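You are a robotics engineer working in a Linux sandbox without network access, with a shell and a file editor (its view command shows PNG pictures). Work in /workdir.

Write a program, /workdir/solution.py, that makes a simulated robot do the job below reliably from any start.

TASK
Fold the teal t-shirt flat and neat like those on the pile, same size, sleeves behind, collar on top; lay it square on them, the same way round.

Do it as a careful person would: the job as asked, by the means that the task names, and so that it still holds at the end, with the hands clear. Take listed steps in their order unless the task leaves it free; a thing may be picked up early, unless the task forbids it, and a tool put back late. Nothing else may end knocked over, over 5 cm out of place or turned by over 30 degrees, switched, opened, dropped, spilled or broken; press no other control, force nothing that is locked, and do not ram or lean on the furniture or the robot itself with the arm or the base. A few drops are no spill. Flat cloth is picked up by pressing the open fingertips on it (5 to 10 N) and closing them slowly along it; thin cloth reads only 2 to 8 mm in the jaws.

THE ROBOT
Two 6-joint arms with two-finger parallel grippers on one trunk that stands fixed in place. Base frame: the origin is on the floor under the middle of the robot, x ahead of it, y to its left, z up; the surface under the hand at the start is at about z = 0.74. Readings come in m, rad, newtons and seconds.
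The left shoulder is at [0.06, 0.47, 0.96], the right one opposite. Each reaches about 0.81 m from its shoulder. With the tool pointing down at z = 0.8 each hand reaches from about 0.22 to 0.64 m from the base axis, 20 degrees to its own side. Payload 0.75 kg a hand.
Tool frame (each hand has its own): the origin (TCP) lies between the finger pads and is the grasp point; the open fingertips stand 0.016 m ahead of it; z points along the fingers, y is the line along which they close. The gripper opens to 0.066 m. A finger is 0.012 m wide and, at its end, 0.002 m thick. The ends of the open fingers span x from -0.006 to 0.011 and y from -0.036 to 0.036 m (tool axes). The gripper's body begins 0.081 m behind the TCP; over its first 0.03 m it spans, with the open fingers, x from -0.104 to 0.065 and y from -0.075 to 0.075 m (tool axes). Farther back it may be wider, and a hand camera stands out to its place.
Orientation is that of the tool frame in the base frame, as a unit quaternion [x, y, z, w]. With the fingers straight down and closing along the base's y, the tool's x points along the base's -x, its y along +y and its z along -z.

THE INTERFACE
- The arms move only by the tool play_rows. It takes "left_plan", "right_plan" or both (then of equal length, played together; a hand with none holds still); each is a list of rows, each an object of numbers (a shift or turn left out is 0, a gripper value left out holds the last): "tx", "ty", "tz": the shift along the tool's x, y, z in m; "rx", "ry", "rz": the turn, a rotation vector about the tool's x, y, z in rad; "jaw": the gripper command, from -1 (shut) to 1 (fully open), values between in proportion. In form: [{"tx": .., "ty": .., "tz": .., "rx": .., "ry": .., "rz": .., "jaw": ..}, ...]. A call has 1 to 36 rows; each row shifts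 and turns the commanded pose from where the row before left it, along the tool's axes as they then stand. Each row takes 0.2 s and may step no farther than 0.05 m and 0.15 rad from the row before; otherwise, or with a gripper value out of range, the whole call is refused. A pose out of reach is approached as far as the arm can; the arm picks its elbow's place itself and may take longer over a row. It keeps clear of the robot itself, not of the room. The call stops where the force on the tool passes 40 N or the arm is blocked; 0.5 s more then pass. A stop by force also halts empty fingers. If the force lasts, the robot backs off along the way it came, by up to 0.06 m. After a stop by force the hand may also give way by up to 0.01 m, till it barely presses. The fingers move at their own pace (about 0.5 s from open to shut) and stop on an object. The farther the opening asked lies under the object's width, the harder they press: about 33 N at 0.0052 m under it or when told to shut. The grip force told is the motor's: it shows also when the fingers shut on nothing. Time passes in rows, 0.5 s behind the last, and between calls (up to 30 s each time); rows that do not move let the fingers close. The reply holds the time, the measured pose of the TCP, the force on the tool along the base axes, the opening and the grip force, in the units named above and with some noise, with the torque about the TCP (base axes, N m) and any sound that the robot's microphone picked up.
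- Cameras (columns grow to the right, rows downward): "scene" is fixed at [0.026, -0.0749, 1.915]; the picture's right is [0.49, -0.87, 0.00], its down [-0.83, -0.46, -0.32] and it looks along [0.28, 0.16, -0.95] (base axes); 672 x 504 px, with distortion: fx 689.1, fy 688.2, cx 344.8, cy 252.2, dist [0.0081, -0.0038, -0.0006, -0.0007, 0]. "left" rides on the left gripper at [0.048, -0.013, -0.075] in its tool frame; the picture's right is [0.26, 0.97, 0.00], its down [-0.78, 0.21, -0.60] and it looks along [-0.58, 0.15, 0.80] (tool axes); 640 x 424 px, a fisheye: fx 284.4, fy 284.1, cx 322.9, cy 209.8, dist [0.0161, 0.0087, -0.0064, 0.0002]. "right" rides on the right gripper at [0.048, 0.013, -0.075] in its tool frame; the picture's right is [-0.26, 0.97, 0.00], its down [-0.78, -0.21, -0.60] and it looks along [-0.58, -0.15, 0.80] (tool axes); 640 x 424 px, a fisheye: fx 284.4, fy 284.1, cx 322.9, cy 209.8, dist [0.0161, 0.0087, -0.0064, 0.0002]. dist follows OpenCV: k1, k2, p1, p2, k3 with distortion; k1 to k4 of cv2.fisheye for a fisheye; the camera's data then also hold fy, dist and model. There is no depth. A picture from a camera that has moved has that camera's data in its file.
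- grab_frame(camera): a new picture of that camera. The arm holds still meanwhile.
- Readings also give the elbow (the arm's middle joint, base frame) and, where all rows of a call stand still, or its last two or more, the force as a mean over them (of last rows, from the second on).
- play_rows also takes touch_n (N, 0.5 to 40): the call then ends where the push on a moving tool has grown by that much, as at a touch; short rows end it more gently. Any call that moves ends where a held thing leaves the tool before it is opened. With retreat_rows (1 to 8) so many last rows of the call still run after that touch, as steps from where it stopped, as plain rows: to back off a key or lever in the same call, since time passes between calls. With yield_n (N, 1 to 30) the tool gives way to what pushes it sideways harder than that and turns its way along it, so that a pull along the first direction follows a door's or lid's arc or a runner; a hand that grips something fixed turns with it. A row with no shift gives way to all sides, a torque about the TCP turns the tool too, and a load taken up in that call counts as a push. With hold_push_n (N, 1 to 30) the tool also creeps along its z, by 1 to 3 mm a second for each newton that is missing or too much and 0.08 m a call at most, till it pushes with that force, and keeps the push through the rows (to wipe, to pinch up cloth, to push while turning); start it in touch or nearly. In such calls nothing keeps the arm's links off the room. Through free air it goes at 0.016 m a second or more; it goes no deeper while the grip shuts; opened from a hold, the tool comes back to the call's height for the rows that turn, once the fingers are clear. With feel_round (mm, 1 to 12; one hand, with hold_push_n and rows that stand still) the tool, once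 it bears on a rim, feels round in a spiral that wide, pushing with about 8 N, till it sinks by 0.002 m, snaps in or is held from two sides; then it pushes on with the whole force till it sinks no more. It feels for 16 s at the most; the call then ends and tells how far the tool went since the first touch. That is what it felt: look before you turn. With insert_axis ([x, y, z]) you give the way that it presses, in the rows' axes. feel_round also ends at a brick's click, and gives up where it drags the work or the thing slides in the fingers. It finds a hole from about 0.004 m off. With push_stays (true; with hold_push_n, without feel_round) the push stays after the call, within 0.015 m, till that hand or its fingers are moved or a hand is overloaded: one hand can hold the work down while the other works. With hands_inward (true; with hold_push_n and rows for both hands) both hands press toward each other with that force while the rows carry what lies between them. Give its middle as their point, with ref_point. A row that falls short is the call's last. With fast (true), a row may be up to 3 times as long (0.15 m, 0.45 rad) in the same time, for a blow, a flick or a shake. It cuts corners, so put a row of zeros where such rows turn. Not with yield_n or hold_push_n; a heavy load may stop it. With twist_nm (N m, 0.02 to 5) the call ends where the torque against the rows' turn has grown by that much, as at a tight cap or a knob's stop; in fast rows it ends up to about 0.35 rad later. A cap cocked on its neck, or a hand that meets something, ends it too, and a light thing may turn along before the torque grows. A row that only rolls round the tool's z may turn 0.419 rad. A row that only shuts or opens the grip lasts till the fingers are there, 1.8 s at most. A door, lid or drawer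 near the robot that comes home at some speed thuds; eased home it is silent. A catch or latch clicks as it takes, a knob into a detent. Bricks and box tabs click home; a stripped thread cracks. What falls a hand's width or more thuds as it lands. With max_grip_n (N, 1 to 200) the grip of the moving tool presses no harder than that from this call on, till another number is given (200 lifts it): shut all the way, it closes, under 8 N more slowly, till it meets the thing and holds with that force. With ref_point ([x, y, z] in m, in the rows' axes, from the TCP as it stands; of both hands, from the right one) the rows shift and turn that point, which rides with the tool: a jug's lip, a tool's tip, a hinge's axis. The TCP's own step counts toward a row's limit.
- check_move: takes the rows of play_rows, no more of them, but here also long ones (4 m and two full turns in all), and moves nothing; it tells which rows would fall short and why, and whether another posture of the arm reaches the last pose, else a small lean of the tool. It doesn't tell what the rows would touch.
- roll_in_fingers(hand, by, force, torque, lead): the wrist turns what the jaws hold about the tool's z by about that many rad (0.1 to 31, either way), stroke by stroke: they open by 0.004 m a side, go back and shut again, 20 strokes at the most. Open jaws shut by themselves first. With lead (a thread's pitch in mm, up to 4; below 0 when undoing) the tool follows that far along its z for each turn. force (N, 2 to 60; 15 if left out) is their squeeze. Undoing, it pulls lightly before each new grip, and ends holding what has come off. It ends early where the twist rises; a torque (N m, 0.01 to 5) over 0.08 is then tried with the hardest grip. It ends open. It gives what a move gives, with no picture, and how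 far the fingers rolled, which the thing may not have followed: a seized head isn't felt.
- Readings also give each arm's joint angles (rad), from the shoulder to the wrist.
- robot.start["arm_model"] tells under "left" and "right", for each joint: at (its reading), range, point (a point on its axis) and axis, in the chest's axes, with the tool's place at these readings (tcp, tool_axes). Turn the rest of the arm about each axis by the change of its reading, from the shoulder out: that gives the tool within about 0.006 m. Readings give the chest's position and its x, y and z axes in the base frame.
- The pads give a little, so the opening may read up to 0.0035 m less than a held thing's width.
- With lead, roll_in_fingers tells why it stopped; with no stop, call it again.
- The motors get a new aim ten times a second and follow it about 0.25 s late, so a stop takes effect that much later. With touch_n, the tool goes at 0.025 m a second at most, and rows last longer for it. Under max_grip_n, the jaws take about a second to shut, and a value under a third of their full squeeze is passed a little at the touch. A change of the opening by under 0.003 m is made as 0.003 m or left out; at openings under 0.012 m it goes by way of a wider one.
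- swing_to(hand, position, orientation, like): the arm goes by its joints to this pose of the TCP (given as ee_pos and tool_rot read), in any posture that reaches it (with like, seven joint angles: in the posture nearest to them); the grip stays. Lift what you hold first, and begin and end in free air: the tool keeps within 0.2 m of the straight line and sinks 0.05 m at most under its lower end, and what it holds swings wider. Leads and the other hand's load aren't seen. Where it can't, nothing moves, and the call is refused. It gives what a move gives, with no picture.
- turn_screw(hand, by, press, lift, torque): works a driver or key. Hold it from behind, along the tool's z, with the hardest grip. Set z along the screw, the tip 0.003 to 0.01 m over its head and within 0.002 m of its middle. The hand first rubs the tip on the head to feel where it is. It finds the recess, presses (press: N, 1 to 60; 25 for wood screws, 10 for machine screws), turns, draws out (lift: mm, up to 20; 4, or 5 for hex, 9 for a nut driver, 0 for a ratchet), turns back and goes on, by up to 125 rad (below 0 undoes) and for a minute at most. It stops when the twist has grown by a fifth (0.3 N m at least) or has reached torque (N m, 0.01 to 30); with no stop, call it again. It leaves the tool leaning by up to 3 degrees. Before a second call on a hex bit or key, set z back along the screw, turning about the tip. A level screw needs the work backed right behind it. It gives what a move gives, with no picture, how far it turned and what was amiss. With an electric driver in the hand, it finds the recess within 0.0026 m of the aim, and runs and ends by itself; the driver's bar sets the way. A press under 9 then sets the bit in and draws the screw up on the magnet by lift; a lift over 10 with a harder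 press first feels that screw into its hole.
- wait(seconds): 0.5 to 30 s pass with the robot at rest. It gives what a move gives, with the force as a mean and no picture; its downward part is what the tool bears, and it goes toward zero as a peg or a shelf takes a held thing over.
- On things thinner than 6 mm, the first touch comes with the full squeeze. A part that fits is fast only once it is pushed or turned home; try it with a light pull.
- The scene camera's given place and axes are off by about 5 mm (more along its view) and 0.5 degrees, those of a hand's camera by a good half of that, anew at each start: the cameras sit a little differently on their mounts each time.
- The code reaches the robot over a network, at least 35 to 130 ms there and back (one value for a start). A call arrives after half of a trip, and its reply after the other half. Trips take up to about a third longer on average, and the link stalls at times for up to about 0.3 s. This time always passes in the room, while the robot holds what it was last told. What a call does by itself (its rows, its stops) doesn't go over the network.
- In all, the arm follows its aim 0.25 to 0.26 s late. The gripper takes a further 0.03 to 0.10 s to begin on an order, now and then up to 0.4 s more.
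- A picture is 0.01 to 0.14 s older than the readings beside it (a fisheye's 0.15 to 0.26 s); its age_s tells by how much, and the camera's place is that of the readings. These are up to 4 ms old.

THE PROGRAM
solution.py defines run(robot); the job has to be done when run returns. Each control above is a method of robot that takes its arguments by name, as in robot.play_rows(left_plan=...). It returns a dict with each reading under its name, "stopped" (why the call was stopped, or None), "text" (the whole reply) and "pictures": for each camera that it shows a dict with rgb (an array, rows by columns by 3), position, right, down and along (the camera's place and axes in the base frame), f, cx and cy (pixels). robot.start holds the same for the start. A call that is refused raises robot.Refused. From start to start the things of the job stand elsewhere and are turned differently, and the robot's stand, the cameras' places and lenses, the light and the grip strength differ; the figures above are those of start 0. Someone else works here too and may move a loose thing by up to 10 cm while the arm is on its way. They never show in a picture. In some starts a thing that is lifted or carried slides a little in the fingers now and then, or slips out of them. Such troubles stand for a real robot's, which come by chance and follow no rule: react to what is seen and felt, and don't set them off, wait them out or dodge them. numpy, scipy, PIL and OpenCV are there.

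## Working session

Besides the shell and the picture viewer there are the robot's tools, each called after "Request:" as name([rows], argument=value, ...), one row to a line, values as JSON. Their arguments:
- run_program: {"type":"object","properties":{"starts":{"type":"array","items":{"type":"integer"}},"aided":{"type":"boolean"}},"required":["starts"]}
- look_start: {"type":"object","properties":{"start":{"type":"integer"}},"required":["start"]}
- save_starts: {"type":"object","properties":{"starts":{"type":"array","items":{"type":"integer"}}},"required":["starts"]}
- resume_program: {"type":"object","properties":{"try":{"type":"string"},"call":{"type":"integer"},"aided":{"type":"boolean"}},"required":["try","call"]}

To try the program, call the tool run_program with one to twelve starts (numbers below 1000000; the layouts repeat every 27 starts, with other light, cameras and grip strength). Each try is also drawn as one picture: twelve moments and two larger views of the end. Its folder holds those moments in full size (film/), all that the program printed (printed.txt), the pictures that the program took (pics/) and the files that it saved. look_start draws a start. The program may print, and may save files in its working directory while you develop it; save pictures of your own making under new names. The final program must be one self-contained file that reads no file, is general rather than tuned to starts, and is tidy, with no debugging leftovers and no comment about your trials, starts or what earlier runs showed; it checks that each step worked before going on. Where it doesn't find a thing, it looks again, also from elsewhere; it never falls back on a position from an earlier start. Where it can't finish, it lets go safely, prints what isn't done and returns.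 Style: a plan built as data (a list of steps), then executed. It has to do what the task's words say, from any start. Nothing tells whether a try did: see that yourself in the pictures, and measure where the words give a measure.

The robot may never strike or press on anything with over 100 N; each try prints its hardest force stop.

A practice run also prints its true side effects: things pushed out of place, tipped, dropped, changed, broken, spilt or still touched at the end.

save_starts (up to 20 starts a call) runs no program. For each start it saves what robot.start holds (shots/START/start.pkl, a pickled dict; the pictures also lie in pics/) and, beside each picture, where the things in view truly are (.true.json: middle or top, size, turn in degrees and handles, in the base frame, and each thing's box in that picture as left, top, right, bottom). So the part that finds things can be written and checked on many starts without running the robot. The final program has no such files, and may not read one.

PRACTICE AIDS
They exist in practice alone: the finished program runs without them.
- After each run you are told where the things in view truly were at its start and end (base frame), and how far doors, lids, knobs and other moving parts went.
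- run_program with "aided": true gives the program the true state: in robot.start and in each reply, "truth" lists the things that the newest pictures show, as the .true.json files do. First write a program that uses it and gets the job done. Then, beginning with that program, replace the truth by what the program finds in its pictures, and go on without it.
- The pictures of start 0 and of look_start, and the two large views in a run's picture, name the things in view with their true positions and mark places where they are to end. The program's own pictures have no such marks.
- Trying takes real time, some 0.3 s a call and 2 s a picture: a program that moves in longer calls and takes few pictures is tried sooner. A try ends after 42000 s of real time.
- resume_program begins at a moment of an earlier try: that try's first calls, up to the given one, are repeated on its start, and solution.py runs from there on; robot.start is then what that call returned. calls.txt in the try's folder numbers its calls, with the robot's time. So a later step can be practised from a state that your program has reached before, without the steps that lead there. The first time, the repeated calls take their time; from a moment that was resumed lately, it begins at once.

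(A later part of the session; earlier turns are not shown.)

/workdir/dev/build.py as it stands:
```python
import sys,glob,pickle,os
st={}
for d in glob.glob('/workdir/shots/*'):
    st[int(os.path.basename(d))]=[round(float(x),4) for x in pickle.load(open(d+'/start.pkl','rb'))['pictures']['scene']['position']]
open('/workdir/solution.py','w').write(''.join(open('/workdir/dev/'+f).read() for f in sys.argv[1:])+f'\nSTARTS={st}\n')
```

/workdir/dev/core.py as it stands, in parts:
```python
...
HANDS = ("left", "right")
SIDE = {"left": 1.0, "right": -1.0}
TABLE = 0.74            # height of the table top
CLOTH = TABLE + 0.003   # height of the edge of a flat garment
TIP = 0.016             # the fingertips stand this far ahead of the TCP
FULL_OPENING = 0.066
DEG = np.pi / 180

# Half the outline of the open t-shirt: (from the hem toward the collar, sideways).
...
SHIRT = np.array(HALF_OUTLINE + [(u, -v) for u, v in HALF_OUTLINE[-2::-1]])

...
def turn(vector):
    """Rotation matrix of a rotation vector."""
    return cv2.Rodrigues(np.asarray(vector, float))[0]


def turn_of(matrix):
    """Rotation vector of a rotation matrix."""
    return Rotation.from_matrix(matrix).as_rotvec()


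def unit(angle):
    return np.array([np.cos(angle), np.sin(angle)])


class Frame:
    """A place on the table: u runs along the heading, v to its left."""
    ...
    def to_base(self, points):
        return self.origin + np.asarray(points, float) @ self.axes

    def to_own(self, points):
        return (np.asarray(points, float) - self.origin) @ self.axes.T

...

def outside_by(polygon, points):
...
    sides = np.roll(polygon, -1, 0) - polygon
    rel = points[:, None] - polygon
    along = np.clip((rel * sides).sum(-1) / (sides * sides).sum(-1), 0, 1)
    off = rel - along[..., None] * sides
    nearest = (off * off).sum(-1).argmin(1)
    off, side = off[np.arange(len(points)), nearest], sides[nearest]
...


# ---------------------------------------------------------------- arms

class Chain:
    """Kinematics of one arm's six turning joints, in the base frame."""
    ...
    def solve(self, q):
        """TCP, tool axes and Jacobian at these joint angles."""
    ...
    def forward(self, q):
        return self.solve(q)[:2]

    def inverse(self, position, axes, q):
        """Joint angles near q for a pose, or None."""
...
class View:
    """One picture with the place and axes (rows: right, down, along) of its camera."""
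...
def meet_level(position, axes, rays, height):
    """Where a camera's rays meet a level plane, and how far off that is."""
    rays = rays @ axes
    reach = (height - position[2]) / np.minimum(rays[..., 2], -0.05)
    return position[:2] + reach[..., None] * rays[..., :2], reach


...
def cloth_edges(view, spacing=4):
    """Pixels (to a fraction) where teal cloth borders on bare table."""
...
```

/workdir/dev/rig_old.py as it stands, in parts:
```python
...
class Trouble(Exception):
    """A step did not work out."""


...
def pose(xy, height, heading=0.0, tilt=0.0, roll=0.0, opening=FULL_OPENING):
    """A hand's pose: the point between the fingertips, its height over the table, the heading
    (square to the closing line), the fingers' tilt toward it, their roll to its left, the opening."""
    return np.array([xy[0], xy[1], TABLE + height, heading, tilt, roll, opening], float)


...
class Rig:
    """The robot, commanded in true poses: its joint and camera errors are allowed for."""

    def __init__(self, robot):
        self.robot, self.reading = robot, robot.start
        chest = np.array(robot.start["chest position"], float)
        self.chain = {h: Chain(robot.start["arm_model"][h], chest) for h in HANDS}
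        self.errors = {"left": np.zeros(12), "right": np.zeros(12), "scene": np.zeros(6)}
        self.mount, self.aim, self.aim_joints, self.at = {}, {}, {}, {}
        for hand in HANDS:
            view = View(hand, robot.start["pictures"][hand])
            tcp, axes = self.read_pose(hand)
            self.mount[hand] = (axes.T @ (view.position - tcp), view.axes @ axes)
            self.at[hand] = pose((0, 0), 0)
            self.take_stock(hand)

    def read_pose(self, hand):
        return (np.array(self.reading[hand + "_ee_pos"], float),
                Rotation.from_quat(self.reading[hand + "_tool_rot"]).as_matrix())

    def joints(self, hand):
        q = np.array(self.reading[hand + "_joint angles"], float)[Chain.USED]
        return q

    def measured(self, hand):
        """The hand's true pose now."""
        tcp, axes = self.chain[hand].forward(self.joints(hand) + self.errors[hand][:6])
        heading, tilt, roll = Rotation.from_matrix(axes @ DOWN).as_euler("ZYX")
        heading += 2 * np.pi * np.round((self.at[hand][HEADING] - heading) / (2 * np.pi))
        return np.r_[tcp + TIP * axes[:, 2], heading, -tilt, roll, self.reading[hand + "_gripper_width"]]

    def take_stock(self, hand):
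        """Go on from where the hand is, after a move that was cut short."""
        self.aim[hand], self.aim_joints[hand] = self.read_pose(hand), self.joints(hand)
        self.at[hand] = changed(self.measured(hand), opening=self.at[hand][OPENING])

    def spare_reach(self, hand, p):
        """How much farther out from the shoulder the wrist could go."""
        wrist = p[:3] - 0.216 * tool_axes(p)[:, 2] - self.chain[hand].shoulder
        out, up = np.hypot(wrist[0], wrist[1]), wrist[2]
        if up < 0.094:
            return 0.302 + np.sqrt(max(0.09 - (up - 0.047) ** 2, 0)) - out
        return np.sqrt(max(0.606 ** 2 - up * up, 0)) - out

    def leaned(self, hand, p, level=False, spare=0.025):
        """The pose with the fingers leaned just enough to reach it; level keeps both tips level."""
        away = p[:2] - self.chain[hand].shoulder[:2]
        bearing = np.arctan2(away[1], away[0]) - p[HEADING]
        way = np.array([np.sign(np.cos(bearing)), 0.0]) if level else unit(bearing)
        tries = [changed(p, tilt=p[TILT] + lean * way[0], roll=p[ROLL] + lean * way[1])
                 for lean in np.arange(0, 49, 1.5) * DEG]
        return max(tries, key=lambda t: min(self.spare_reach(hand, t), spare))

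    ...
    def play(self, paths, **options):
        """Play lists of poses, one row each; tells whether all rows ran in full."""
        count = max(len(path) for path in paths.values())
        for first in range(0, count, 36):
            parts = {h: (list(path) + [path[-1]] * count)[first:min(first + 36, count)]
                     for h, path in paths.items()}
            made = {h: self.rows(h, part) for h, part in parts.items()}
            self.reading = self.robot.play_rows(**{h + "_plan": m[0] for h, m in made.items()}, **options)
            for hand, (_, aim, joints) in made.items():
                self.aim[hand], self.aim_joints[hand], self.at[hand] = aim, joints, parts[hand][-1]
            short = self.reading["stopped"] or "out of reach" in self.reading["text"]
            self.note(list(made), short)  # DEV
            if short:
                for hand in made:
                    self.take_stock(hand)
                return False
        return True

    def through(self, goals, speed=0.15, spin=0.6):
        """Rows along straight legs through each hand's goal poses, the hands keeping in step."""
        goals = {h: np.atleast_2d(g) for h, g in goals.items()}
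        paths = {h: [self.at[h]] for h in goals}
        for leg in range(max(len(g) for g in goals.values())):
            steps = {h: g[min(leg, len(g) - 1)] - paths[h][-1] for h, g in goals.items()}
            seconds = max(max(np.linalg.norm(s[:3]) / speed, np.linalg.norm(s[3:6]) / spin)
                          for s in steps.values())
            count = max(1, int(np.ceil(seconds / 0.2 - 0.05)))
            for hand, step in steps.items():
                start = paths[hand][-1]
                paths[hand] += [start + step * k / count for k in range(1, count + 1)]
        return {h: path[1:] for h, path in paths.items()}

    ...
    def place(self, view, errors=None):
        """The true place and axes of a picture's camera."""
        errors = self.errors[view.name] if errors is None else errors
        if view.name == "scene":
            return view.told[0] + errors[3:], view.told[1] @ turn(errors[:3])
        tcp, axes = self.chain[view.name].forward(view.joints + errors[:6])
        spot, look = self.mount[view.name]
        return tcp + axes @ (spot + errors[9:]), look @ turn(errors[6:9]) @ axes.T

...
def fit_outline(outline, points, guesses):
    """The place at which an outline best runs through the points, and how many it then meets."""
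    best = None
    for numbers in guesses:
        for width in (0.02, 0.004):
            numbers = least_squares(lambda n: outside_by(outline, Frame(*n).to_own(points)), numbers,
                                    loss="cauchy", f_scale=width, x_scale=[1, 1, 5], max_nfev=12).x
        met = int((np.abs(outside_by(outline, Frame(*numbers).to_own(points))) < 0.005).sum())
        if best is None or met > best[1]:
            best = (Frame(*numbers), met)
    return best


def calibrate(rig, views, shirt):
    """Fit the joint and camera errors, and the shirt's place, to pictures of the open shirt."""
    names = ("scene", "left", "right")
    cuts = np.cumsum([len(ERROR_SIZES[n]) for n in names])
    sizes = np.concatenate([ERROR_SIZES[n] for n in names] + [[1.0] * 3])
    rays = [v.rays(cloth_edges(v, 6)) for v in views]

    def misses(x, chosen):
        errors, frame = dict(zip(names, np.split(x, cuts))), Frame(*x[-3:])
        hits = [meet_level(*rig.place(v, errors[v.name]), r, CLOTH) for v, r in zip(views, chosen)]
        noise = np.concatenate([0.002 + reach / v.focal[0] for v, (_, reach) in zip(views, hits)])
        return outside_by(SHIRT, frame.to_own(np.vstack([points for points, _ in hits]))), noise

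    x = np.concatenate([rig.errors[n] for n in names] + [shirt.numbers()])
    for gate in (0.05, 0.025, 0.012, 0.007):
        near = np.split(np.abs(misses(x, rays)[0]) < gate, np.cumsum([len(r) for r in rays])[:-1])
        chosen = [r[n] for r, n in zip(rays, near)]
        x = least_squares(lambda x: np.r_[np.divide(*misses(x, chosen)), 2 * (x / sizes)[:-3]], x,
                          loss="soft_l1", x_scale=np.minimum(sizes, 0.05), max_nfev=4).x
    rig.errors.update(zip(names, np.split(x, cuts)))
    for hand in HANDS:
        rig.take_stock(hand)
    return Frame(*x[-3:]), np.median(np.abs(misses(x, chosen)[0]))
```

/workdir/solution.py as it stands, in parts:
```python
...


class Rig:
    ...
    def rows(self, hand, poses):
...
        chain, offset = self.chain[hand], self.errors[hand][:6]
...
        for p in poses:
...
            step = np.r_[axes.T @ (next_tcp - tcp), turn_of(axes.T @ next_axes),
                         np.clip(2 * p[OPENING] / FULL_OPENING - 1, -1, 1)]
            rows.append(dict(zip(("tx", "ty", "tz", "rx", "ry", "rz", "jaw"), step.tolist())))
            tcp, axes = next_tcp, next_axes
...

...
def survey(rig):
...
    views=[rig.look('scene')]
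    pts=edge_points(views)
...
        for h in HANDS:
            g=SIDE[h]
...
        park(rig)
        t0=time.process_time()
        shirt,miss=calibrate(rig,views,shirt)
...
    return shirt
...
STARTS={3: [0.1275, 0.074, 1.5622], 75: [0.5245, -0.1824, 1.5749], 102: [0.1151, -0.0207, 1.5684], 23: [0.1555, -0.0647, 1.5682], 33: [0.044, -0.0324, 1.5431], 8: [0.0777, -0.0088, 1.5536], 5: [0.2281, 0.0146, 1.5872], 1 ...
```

View /workdir/pics/m.png

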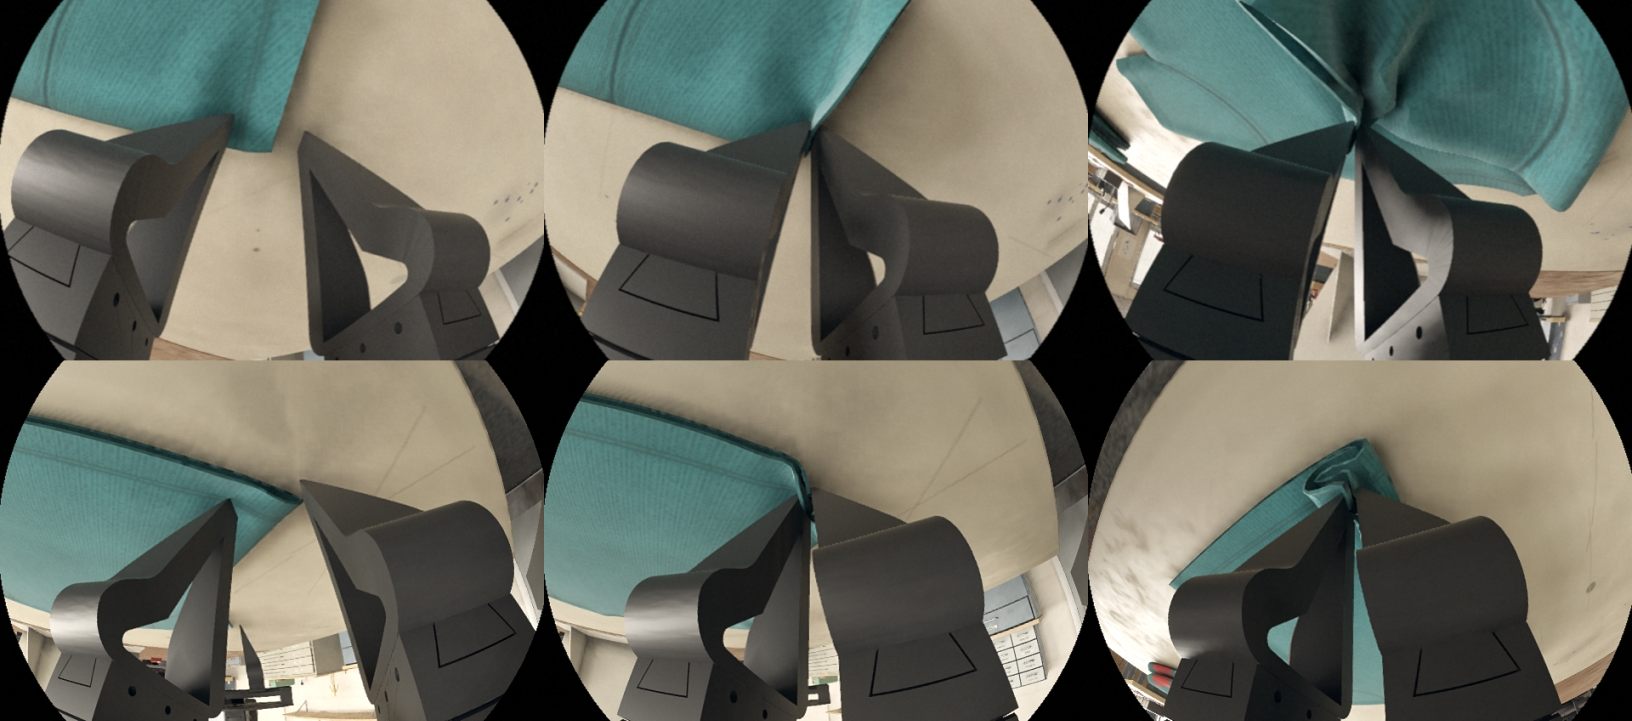

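View /workdir/pics/n.png

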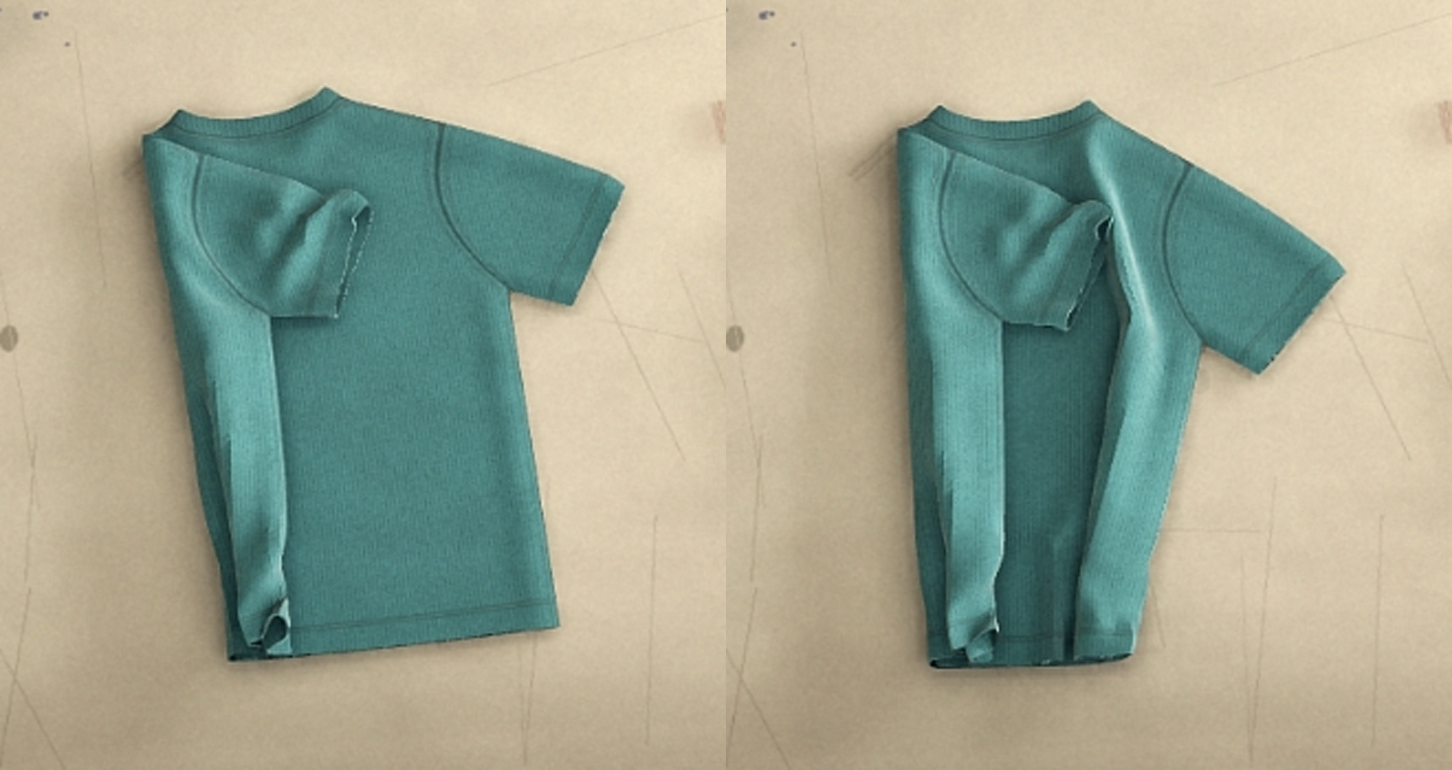

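```bash
cd /workdir/dev; cp core.py core_old.py; cp rig.py rig_old.py; python3 - <<'EOF'
s=open('core.py').read()
a=s.index('HALF_OUTLINE = '); b=s.index('SHIRT = ')
s=s[:a]+'''HALF_OUTLINE = [(0.0, 0.1345), (0.2065, 0.1345), (0.1905, 0.173), (0.264, 0.2175), (0.2915, 0.175),
                (0.3215, 0.115), (0.3465, 0.058), (0.357, 0.046), (0.3465, 0.025), (0.343, 0.0)]
'''+s[b:]
s=s.replace('FULL_OPENING = 0.066\n','FULL_OPENING = 0.066\nDEG = np.pi / 180\n')
a=s.index('def outside_by'); b=s.index('# ---------------------------------------------------------------- arms')
s=s[:a]+'''def outside_by(polygon, points):
    """Signed distance of points from a clockwise polygon (positive outside), and its gradient."""
    sides = np.roll(polygon, -1, 0) - polygon
    rel = points[:, None] - polygon
    along = np.clip((rel * sides).sum(-1) / (sides * sides).sum(-1), 0, 1)
    off = rel - along[..., None] * sides
    nearest = (off * off).sum(-1).argmin(1)
    off, side = off[np.arange(len(points)), nearest], sides[nearest]
    sign = np.where(side[:, 0] * off[:, 1] > side[:, 1] * off[:, 0], 1.0, -1.0)
    distance = (np.linalg.norm(off, axis=1) + 1e-9) * sign
    return distance, off / distance[:, None]


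'''+s[b:]
open('core.py','w').write(s)
EOF
cat > rig.py <<'EOF'


# ---------------------------------------------------------------- moving

class Trouble(Exception):
    """A step did not work out."""


XY, Z, HEADING, LEAN, OPENING = slice(0, 2), 2, 3, slice(4, 6), 6
DOWN = np.diag([-1.0, 1.0, -1.0])


def pose(xy, height, heading=0.0, lean=(0.0, 0.0), opening=FULL_OPENING):
    """A hand's pose: the point between the fingertips, its height over the table, the heading
    (square to the closing line), the way and angle by which the fingers point off the vertical,
    and the opening."""
    return np.array([*xy, height, heading, *lean, opening], float)


def changed(p, **parts):
    p = p.copy()
    for name, value in parts.items():
        p[{"xy": XY, "height": Z, "heading": HEADING, "lean": LEAN, "opening": OPENING}[name]] = value
    return p


def tool_axes(p):
    return turn([p[LEAN][1], -p[LEAN][0], 0]) @ turn([0, 0, p[HEADING]]) @ DOWN


def tcp_of(p):
    return p[:3] + [0, 0, TABLE] - TIP * tool_axes(p)[:, 2]


def drawn_back(p, distance):
    """The pose moved back along the fingers."""
    return p - np.r_[distance * tool_axes(p)[:, 2], np.zeros(4)]


class Rig:
    """The robot, commanded in true poses: its joint and camera errors are allowed for."""

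    def __init__(self, robot):
        self.robot, self.reading = robot, robot.start
        chest = np.array(robot.start["chest position"], float)
        self.chain = {h: Chain(robot.start["arm_model"][h], chest) for h in HANDS}
        self.errors = {"left": np.zeros(12), "right": np.zeros(12), "scene": np.zeros(6)}
        self.mount, self.command, self.at = {}, {}, {}
        for hand in HANDS:
            view = View(hand, robot.start["pictures"][hand])
            tcp, axes = self.read_pose(hand)
            self.mount[hand] = (axes.T @ (view.position - tcp), view.axes @ axes)
            self.at[hand] = pose((0, 0), 0)
            self.take_stock(hand)

    def read_pose(self, hand):
        return (np.array(self.reading[hand + "_ee_pos"], float),
                Rotation.from_quat(self.reading[hand + "_tool_rot"]).as_matrix())

    def joints(self, hand):
        return np.array(self.reading[hand + "_joint angles"], float)[Chain.USED]

    def width(self, hand):
        return self.reading[hand + "_gripper_width"]

    def measured(self, hand):
        """The hand's true pose now."""
        tcp, axes = self.chain[hand].forward(self.joints(hand) + self.errors[hand][:6])
        off = axes[:2, 2]
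        lean = off / (np.linalg.norm(off) + 1e-9) * np.arccos(np.clip(-axes[2, 2], -1, 1))
        heading = turn_of(turn([-lean[1], lean[0], 0]) @ axes @ DOWN)[2]
        heading += 2 * np.pi * np.round((self.at[hand][HEADING] - heading) / (2 * np.pi))
        return np.r_[tcp + TIP * axes[:, 2] - [0, 0, TABLE], heading, lean, self.width(hand)]

    def take_stock(self, hand):
        """Go on from where the hand is, after a move that was cut short."""
        self.command[hand] = (*self.read_pose(hand), self.joints(hand), np.zeros(6))
        self.at[hand] = changed(self.measured(hand), opening=self.at[hand][OPENING])

    def spare_reach(self, hand, p):
        """How much farther out from the shoulder the wrist could go."""
        wrist = tcp_of(p) - 0.2 * tool_axes(p)[:, 2] - self.chain[hand].shoulder
        out, up = np.hypot(wrist[0], wrist[1]), wrist[2]
        if up < 0.094:
            return 0.302 + np.sqrt(max(0.09 - (up - 0.047) ** 2, 0)) - out
        return np.sqrt(max(0.606 ** 2 - up * up, 0)) - out

    def leaned(self, hand, p, level=False, spare=0.025):
        """The pose with the fingers leaned just enough to reach it; level keeps both tips level."""
        way = p[XY] - self.chain[hand].shoulder[:2]
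        if level:
            way = unit(p[HEADING]) * (way @ unit(p[HEADING]))
        way = way / np.linalg.norm(way)
        tries = [changed(p, lean=p[LEAN] + way * angle) for angle in np.arange(0, 49, 1.5) * DEG]
        return max(tries, key=lambda t: min(self.spare_reach(hand, t), spare))

    def rows(self, hand, poses):
        """Rows for these poses. Each joint is led by as much as its friction makes it trail."""
        chain, offset = self.chain[hand], self.errors[hand][:6]
        (tcp, axes, joints, way), rows = self.command[hand], []
        for p in poses:
            goal = chain.inverse(tcp_of(p), tool_axes(p), joints + offset)
            if goal is None:
                raise Trouble(f"the {hand} hand cannot reach {np.round(p[XY], 2)}")
            lever = np.linalg.norm((tcp_of(p) - 0.2 * tool_axes(p)[:, 2] - chain.shoulder)[:2])
            friction = np.array([0.13, 1.5 * lever, 0.42, 0.1, 0.17, 0.22]) * DEG
            sag = np.array([0, 0.73 - 2 * lever, -0.33, 0, 0.2, 0]) * DEG
            way = np.clip(way + 3 * (goal - offset - joints) / friction, -1, 1)
            joints = goal - offset
            next_tcp, next_axes = chain.forward(joints + way * friction + sag)
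            step = np.r_[axes.T @ (next_tcp - tcp), turn_of(axes.T @ next_axes),
                         np.clip(2 * p[OPENING] / FULL_OPENING - 1, -1, 1)]
            rows.append(dict(zip(("tx", "ty", "tz", "rx", "ry", "rz", "jaw"), step.tolist())))
            tcp, axes = next_tcp, next_axes
        return rows, (tcp, axes, joints, way)

    def play(self, paths, **options):
        """Play lists of poses, one row each; tells whether all rows ran in full."""
        count = max(len(path) for path in paths.values())
        for first in range(0, count, 36):
            parts = {h: (list(path) + [path[-1]] * count)[first:min(first + 36, count)]
                     for h, path in paths.items()}
            made = {h: self.rows(h, part) for h, part in parts.items()}
            self.reading = self.robot.play_rows(**{h + "_plan": m[0] for h, m in made.items()}, **options)
            for hand, (_, command) in made.items():
                self.command[hand], self.at[hand] = command, parts[hand][-1]
            short = self.reading["stopped"] or "out of reach" in self.reading["text"]
            self.note(list(made), short)  # DEV
            if short:
                for hand in made:
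                    self.take_stock(hand)
                return False
        return True

    def through(self, goals, speed, spin):
        """Rows along straight legs through each hand's goal poses, the hands keeping in step."""
        goals = {h: np.atleast_2d(g) for h, g in goals.items()}
        paths = {h: [self.at[h]] for h in goals}
        for leg in range(max(len(g) for g in goals.values())):
            steps = {h: g[min(leg, len(g) - 1)] - paths[h][-1] for h, g in goals.items()}
            seconds = max(max(np.linalg.norm(s[:3]) / speed, np.linalg.norm(s[3:6]) / spin)
                          for s in steps.values())
            count = max(1, int(np.ceil(seconds / 0.2 - 0.05)))
            for hand, step in steps.items():
                start = paths[hand][-1]
                paths[hand] += [start + step * k / count for k in range(1, count + 1)]
        return {h: path[1:] for h, path in paths.items()}

    def move(self, goals, speed=0.15, spin=0.55, **options):
        return self.play(self.through(goals, speed, spin), **options)

    def place(self, view, errors=None):
        """The true place and axes of a picture's camera."""
        errors = self.errors[view.name] if errors is None else errors
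        if view.name == "scene":
            return view.told[0] + errors[3:], view.told[1] @ turn(errors[:3])
        tcp, axes = self.chain[view.name].forward(view.joints + errors[:6])
        spot, look = self.mount[view.name]
        return tcp + axes @ (spot + errors[9:]), look @ turn(errors[6:9]) @ axes.T

    def look(self, camera):
        view = View(camera, self.robot.grab_frame(camera=camera)["pictures"][camera])
        if camera != "scene":
            spot, look = self.mount[camera]
            axes = view.axes.T @ look
            view.joints = self.chain[camera].inverse(view.position - axes @ spot, axes, self.joints(camera))
        view.position, view.axes = self.place(view)
        self.keep(view)  # DEV
        return view

    def parked(self, hand):
        return pose((0.32, 0.44 * SIDE[hand]), 0.20, -30 * DEG * SIDE[hand])


# ---------------------------------------------------------------- finding the open shirt

ERROR_SIZES = {"scene": np.r_[[0.4 * DEG] * 3, 0.004, 0.004, 0.008],
               "left": np.r_[np.array([1.5, 1, 1, 4, 3, 4, 0.3, 0.3, 0.3]) * DEG, [0.003] * 3]}
ERROR_SIZES["right"] = ERROR_SIZES["left"]


def edge_points(views, height=CLOTH):
    return np.vstack([meet_level(v.position, v.axes, v.rays(cloth_edges(v)), height)[0] for v in views])


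def fit_outline(outline, points, guesses, first_gate=0.04):
    """The place at which an outline best runs through the points, and how many it then meets."""
    best = None
    for numbers in guesses:
        frame = Frame(*numbers)
        for gate in np.geomspace(first_gate, 0.003, 18):
            own = frame.to_own(points)
            miss, normal = outside_by(outline, own)
            weight = 1 / (1 + (miss / gate) ** 2)
            slope = np.c_[normal, own[:, 0] * normal[:, 1] - own[:, 1] * normal[:, 0]] * weight[:, None]
            step = np.linalg.solve(slope.T @ slope + np.diag([1, 1, 0.02]), slope.T @ (miss * weight))
            frame = Frame(*frame.to_base(step[:2]), frame.heading + step[2])
        met = int((np.abs(outside_by(outline, frame.to_own(points))[0]) < 0.005).sum())
        if best is None or met > best[1]:
            best = (frame, met)
    return best


def calibrate(rig, views, shirt):
    """Fit the joint and camera errors, and the shirt's place, to pictures of the open shirt."""
    names = ("scene", "left", "right")
    cuts = np.cumsum([len(ERROR_SIZES[n]) for n in names])
    sizes = np.concatenate([ERROR_SIZES[n] for n in names] + [[1.0] * 3])
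    slots = dict(zip(names + ("shirt",), np.split(np.arange(len(sizes)), cuts)))
    seen = [(view, view.rays(cloth_edges(view))) for view in views]

    def landed(x, view, rays):
        points, reach = meet_level(*rig.place(view, x[slots[view.name]]), rays, CLOTH)
        return Frame(*x[-3:]).to_own(points), reach

    x = np.concatenate([rig.errors[n] for n in names] + [shirt.numbers()])
    for gate in np.geomspace(0.04, 0.004, 18):
        curvature, gradient, misses = np.eye(len(x)), np.r_[(x / sizes)[:-3], 0, 0, 0], []
        for view, rays in seen:
            if len(rays) < 20:
                continue
            points, reach = landed(x, view, rays)
            miss, normal = outside_by(SHIRT, points)
            weight = min(1, np.sqrt(60 / len(rays))) / (0.001 + reach / view.focal[0]) / (1 + (miss / gate) ** 2)
            slope = np.zeros((len(x), len(rays)))
            for k in np.r_[slots[view.name], slots["shirt"]]:
                moved = landed(x + 1e-4 * sizes * (np.arange(len(x)) == k), view, rays)[0]
                slope[k] = ((moved - points) * normal).sum(1) * weight / 1e-4
            curvature += slope @ slope.T
            gradient += slope @ (miss * weight)
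            misses.append(np.abs(miss[np.abs(miss) < 0.02]))
        x = x - np.linalg.solve(curvature, gradient) * sizes
    rig.errors.update({name: x[slots[name]] for name in names})
    for hand in HANDS:
        rig.at[hand] = changed(rig.measured(hand), opening=rig.at[hand][OPENING])
    for view in views:
        view.position, view.axes = rig.place(view)
    return Frame(*x[-3:]), np.median(np.concatenate(misses))
EOF
cat > devlib.py <<'EOF'

import time, pickle, os, sys
np.set_printoptions(precision=3, suppress=True, linewidth=220)
T0=time.time(); TAG=['']; NP=[0]; LOGF=open('log.txt','w',buffering=1)
def say(*a): print(*a,file=LOGF)
def _note(s,hands,short):
    L=s.reading
    for h in hands:
        m=s.measured(h); d=m-s.at[h]
        say(f"{TAG[0]:8s} t={L['clock']:.0f}/{time.time()-T0:.0f} {h[0]} xy={m[:2]} h={m[2]*1000:.1f} a={np.degrees(m[3:6]).round(0)} d={(d[:3]*1000).round(1)} F={L[h+'_contact_force']} w={m[6]*1000:.1f} g={L[h+'_grip_force']:.0f}")
    extra=[l for l in L['text'].split('\n') if not l.startswith(('left_','right_','clock','chest','pictures','truth','left joints','right joints','stops so'))]
    if extra: say('     |',' | '.join(extra)[:400])
def _keep(s,view):
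    NP[0]+=1; view.tag=TAG[0]; view.at={h:s.at[h].copy() for h in HANDS}
    pickle.dump(view.__dict__,open(f'v{NP[0]:03d}_{TAG[0]}_{view.name}.pkl','wb'))
Rig.note=_note; Rig.keep=_keep
def tag(t): TAG[0]=t
def truth(rig,name=''):
    r=rig.robot.grab_frame(camera='scene')
    v=View('scene',r['pictures']['scene']); v.position,v.axes=rig.place(v); tag(name); rig.keep(v)
    for t in r.get('truth',[]):
        if t['name']=='teal t-shirt':
            say('   TRUTH',name,{k:v for k,v in t.items() if k not in('box','name','corners')})
            o=np.array(t['own_corners']); h=(o[0]+o[1])/2; d=np.array(t['neck'])-h; say('   TRUE FRAME',h[:2],np.degrees(np.arctan2(d[1],d[0])).round(1))
            return t
def which(robot):
    p=np.array(robot.start['pictures']['scene']['position'])
    return min(STARTS,key=lambda i:np.linalg.norm(p-STARTS[i]))
def snap(rig,name,**more):
    """state for resuming"""
    pickle.dump(dict(errors=rig.errors,mount=rig.mount,command=rig.command,at=rig.at,chain={h:c.__dict__ for h,c in rig.chain.items()},clock=rig.reading['clock'],**more),open(f'snap_{name}.pkl','wb'))
    say('SNAP',name,rig.reading['clock'])
def show(f): return f'({f.origin[0]:.3f},{f.origin[1]:.3f},{np.degrees(f.heading):.1f})'
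EOF
cat > e6.py <<'EOF'

OTHER={'left':'right','right':'left'}
def park(rig):
    rig.move({h:rig.parked(h) for h in HANDS})
def view_from(rig,hand,target,height,heading,tilt=0.0):
    """picture of target from a hand's camera"""
    back=(height+0.09)*np.tan(18*DEG+tilt)-0.048-0.09*np.sin(tilt)
    xy=np.asarray(target)-unit(heading)*back; xy[0]=max(xy[0],0.29)
    sh=rig.chain[hand].shoulder[:2]
    for _ in range(40):
        p=rig.leaned(hand,pose(xy,height,heading,unit(heading)*tilt))
        if rig.spare_reach(hand,p)>0.024 and np.linalg.norm(p[LEAN])<max(tilt+5*DEG,20*DEG): break
        xy=xy+(sh-xy)*0.025
    rig.move({hand:p,OTHER[hand]:rig.parked(OTHER[hand])})
    return rig.look(hand)
def survey(rig):
    tag('survey'); park(rig)
    views=[rig.look('scene')]
    pts=edge_points(views)
    shirt,met=fit_outline(SHIRT,pts,[(x,y,a) for x in (0.22,0.32) for y in(-0.12,0.0,0.12) for a in (-0.2,0.2)])
    say('shirt',show(shirt),met,len(pts))
    for stage in ((((0.12,0.06),0.24,0,0),((0.24,0.08),0.22,-80,0)),
                  (((0.26,0.16),0.10,0,0),((0.33,0.05),0.10,-35,30),((0.27,0.15),0.12,-130,0),((0.06,0.10),0.12,-90,0),((0.02,-0.09),0.09,-60,25),((0.2,0.15),0.14,40,0))):
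        for h in HANDS:
            g=SIDE[h]
            for (u,v),hh,hd,t in stage:
                views.append(view_from(rig,h,shirt.to_base((u,g*v)),hh,g*hd*DEG,t*DEG))
        park(rig)
        t0=time.process_time()
        shirt,miss=calibrate(rig,views,shirt)
        say('calibrated',show(shirt),miss,'cpu %.1f'%(time.process_time()-t0))
        for n,e in rig.errors.items(): say(n,np.degrees(e[:-3]).round(1),(e[-3:]*1000).round(1))
    return shirt
def look_round(rig,frame,u=0.2):
    views=[view_from(rig,h,frame.to_base((u,SIDE[h]*0.07)),0.22,frame.heading-SIDE[h]*80*DEG) for h in HANDS]
    park(rig)
    return views+[rig.look('scene')]
def press(rig,goals,depth=0.005):
    tag('down')
    rig.move({h:changed(p,height=p[Z]-0.006) for h,p in goals.items()},0.03)
    for _ in range(3):
        under={h:rig.measured(h)[Z]-rig.at[h][Z] for h in goals}
        if all(abs(d-depth)<0.002 for d in under.values()): break
        rig.move({h:changed(rig.at[h],height=rig.at[h][Z]+under[h]-depth) for h in goals},0.03)
def slide(rig,shirt,goal,spots,depth,opening=0.066):
    tag('over')
    def at(h,f,height):
        fr=Frame(*(shirt.numbers()*(1-f)+goal.numbers()*f))
        return pose(fr.to_base(spots[h]),height,fr.heading-SIDE[h]*35*DEG,opening=opening)
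    tilt={h:max(np.linalg.norm(rig.leaned(h,at(h,f,0),level=True)[LEAN]) for f in (0,0.5,1)) for h in spots}
    def P(h,f,height):
        p=at(h,f,height); return changed(p,lean=unit(p[HEADING])*tilt[h])
    rig.move({h:[P(h,0,0.08),P(h,0,0.014)] for h in spots})
    press(rig,{h:P(h,0,0.002) for h in spots},depth)
    tag('slide')
    rig.move({h:[P(h,f,rig.at[h][Z]) for f in (0.25,0.5,0.75,1)] for h in spots},0.06)
    tag('up')
    rig.move({h:[P(h,1,0.02),P(h,1,0.1)] for h in spots},0.1)
def run(robot):
    st=which(robot); rig=Rig(robot); shirt=survey(rig); truth(rig,'start')
    goal=Frame(0.29,{24:0.06,15:0.07,3:0.07}.get(st,-0.03),0.0)
    slide(rig,shirt,goal,{h:(0.22 if shirt.origin[0]<0.29 else 0.14,SIDE[h]*0.095) for h in HANDS},0.004)
    tag('look'); pts=edge_points(look_round(rig,goal)); shirt,met=fit_outline(SHIRT,pts,[goal.numbers()]); say('goal',show(goal),'is',show(shirt),met,len(pts))
    truth(rig,'slid')
EOF
python3 build.py core.py rig.py devlib.py e6.py
```

```text
(no output)
```

Request:
run_program(starts=[24,26,10,1], aided=true)

```text
start 24: the program ran to its end; ended at 84 s after 49 calls; force stops 0; side effects: none; picture: runs/010_start24/film.png
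truly, at the start (base frame, m): teal t-shirt middle [0.524, 0.125, 0.742], its own corners (two of the hem, then the upper outer ends) [[0.309, 0.054, 0.742], [0.394, 0.31, 0.745], [0.673, 0.296, 0.743], [0.542, -0.101, 0.743]], the middle of its top edge [0.677, 0.074, 0.742], 100% lying open; folded teal t-shirt middle [0.421, -0.265, 0.77], turned -81.0 degrees; folded teal t-shirt middle [0.421, -0.269, 0.75], turned -84.0 degrees
truly, at the end (base frame, m): teal t-shirt middle [0.477, 0.059, 0.742], its own corners (two of the hem, then the upper outer ends) [[0.292, -0.07, 0.742], [0.303, 0.199, 0.744], [0.572, 0.265, 0.743], [0.558, -0.151, 0.741]], the middle of its top edge [0.637, 0.054, 0.742], 100% lying open; folded teal t-shirt middle [0.421, -0.265, 0.77], turned -81.0 degrees; folded teal t-shirt middle [0.421, -0.269, 0.75], turned -84.0 degrees

start 26: the program ran to its end; ended at 85 s after 49 calls; force stops 0; side effects: none; picture: runs/010_start26/film.png
truly, at the start (base frame, m): teal t-shirt middle [0.376, -0.117, 0.742], its own corners (two of the hem, then the upper outer ends) [[0.208, -0.269, 0.742], [0.181, -0.001, 0.745], [0.442, 0.1, 0.743], [0.484, -0.316, 0.743]], the middle of its top edge [0.536, -0.101, 0.742], 100% lying open; folded teal t-shirt middle [0.34, -0.521, 0.77], turned -100.0 degrees; folded teal t-shirt middle [0.335, -0.536, 0.75], turned -103.0 degrees
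truly, at the end (base frame, m): teal t-shirt middle [0.464, -0.039, 0.743], its own corners (two of the hem, then the upper outer ends) [[0.311, -0.199, 0.742], [0.267, 0.067, 0.743], [0.524, 0.177, 0.742], [0.564, -0.232, 0.742]], the middle of its top edge [0.623, -0.02, 0.742], 100% lying open; folded teal t-shirt middle [0.34, -0.521, 0.77], turned -100.0 degrees; folded teal t-shirt middle [0.335, -0.536, 0.75], turned -103.0 degrees

start 10: the program ran to its end; ended at 83 s after 49 calls; force stops 0; side effects: none; picture: runs/010_start10/film.png
truly, at the start (base frame, m): teal t-shirt middle [0.436, -0.061, 0.742], its own corners (two of the hem, then the upper outer ends) [[0.22, -0.129, 0.742], [0.308, 0.125, 0.745], [0.587, 0.108, 0.743], [0.451, -0.288, 0.743]], the middle of its top edge [0.588, -0.114, 0.742], 100% lying open; folded teal t-shirt middle [0.412, -0.413, 0.77], turned -101.0 degrees; folded teal t-shirt middle [0.406, -0.428, 0.75], turned -104.0 degrees
truly, at the end (base frame, m): teal t-shirt middle [0.48, -0.032, 0.742], its own corners (two of the hem, then the upper outer ends) [[0.299, -0.167, 0.742], [0.299, 0.102, 0.744], [0.569, 0.175, 0.742], [0.566, -0.241, 0.742]], the middle of its top edge [0.641, -0.033, 0.742], 100% lying open; folded teal t-shirt middle [0.412, -0.413, 0.77], turned -101.0 degrees; folded teal t-shirt middle [0.406, -0.428, 0.75], turned -104.0 degrees

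start 1: the program ran to its end; ended at 77 s after 48 calls; force stops 0; side effects: none; picture: runs/010_start1/film.png
truly, at the start (base frame, m): teal t-shirt middle [0.375, 0.033, 0.742], its own corners (two of the hem, then the upper outer ends) [[0.194, -0.104, 0.742], [0.191, 0.165, 0.745], [0.46, 0.243, 0.743], [0.465, -0.175, 0.743]], the middle of its top edge [0.535, 0.035, 0.742], 100% lying open; folded teal t-shirt middle [0.444, -0.388, 0.77], turned -122.0 degrees; folded teal t-shirt middle [0.436, -0.393, 0.75], turned -124.0 degrees
truly, at the end (base frame, m): teal t-shirt middle [0.475, -0.025, 0.742], its own corners (two of the hem, then the upper outer ends) [[0.294, -0.158, 0.742], [0.296, 0.111, 0.744], [0.559, 0.181, 0.741], [0.563, -0.231, 0.741]], the middle of its top edge [0.635, -0.024, 0.742], 100% lying open; folded teal t-shirt middle [0.444, -0.388, 0.77], turned -122.0 degrees; folded teal t-shirt middle [0.436, -0.393, 0.75], turned -124.0 degrees
```

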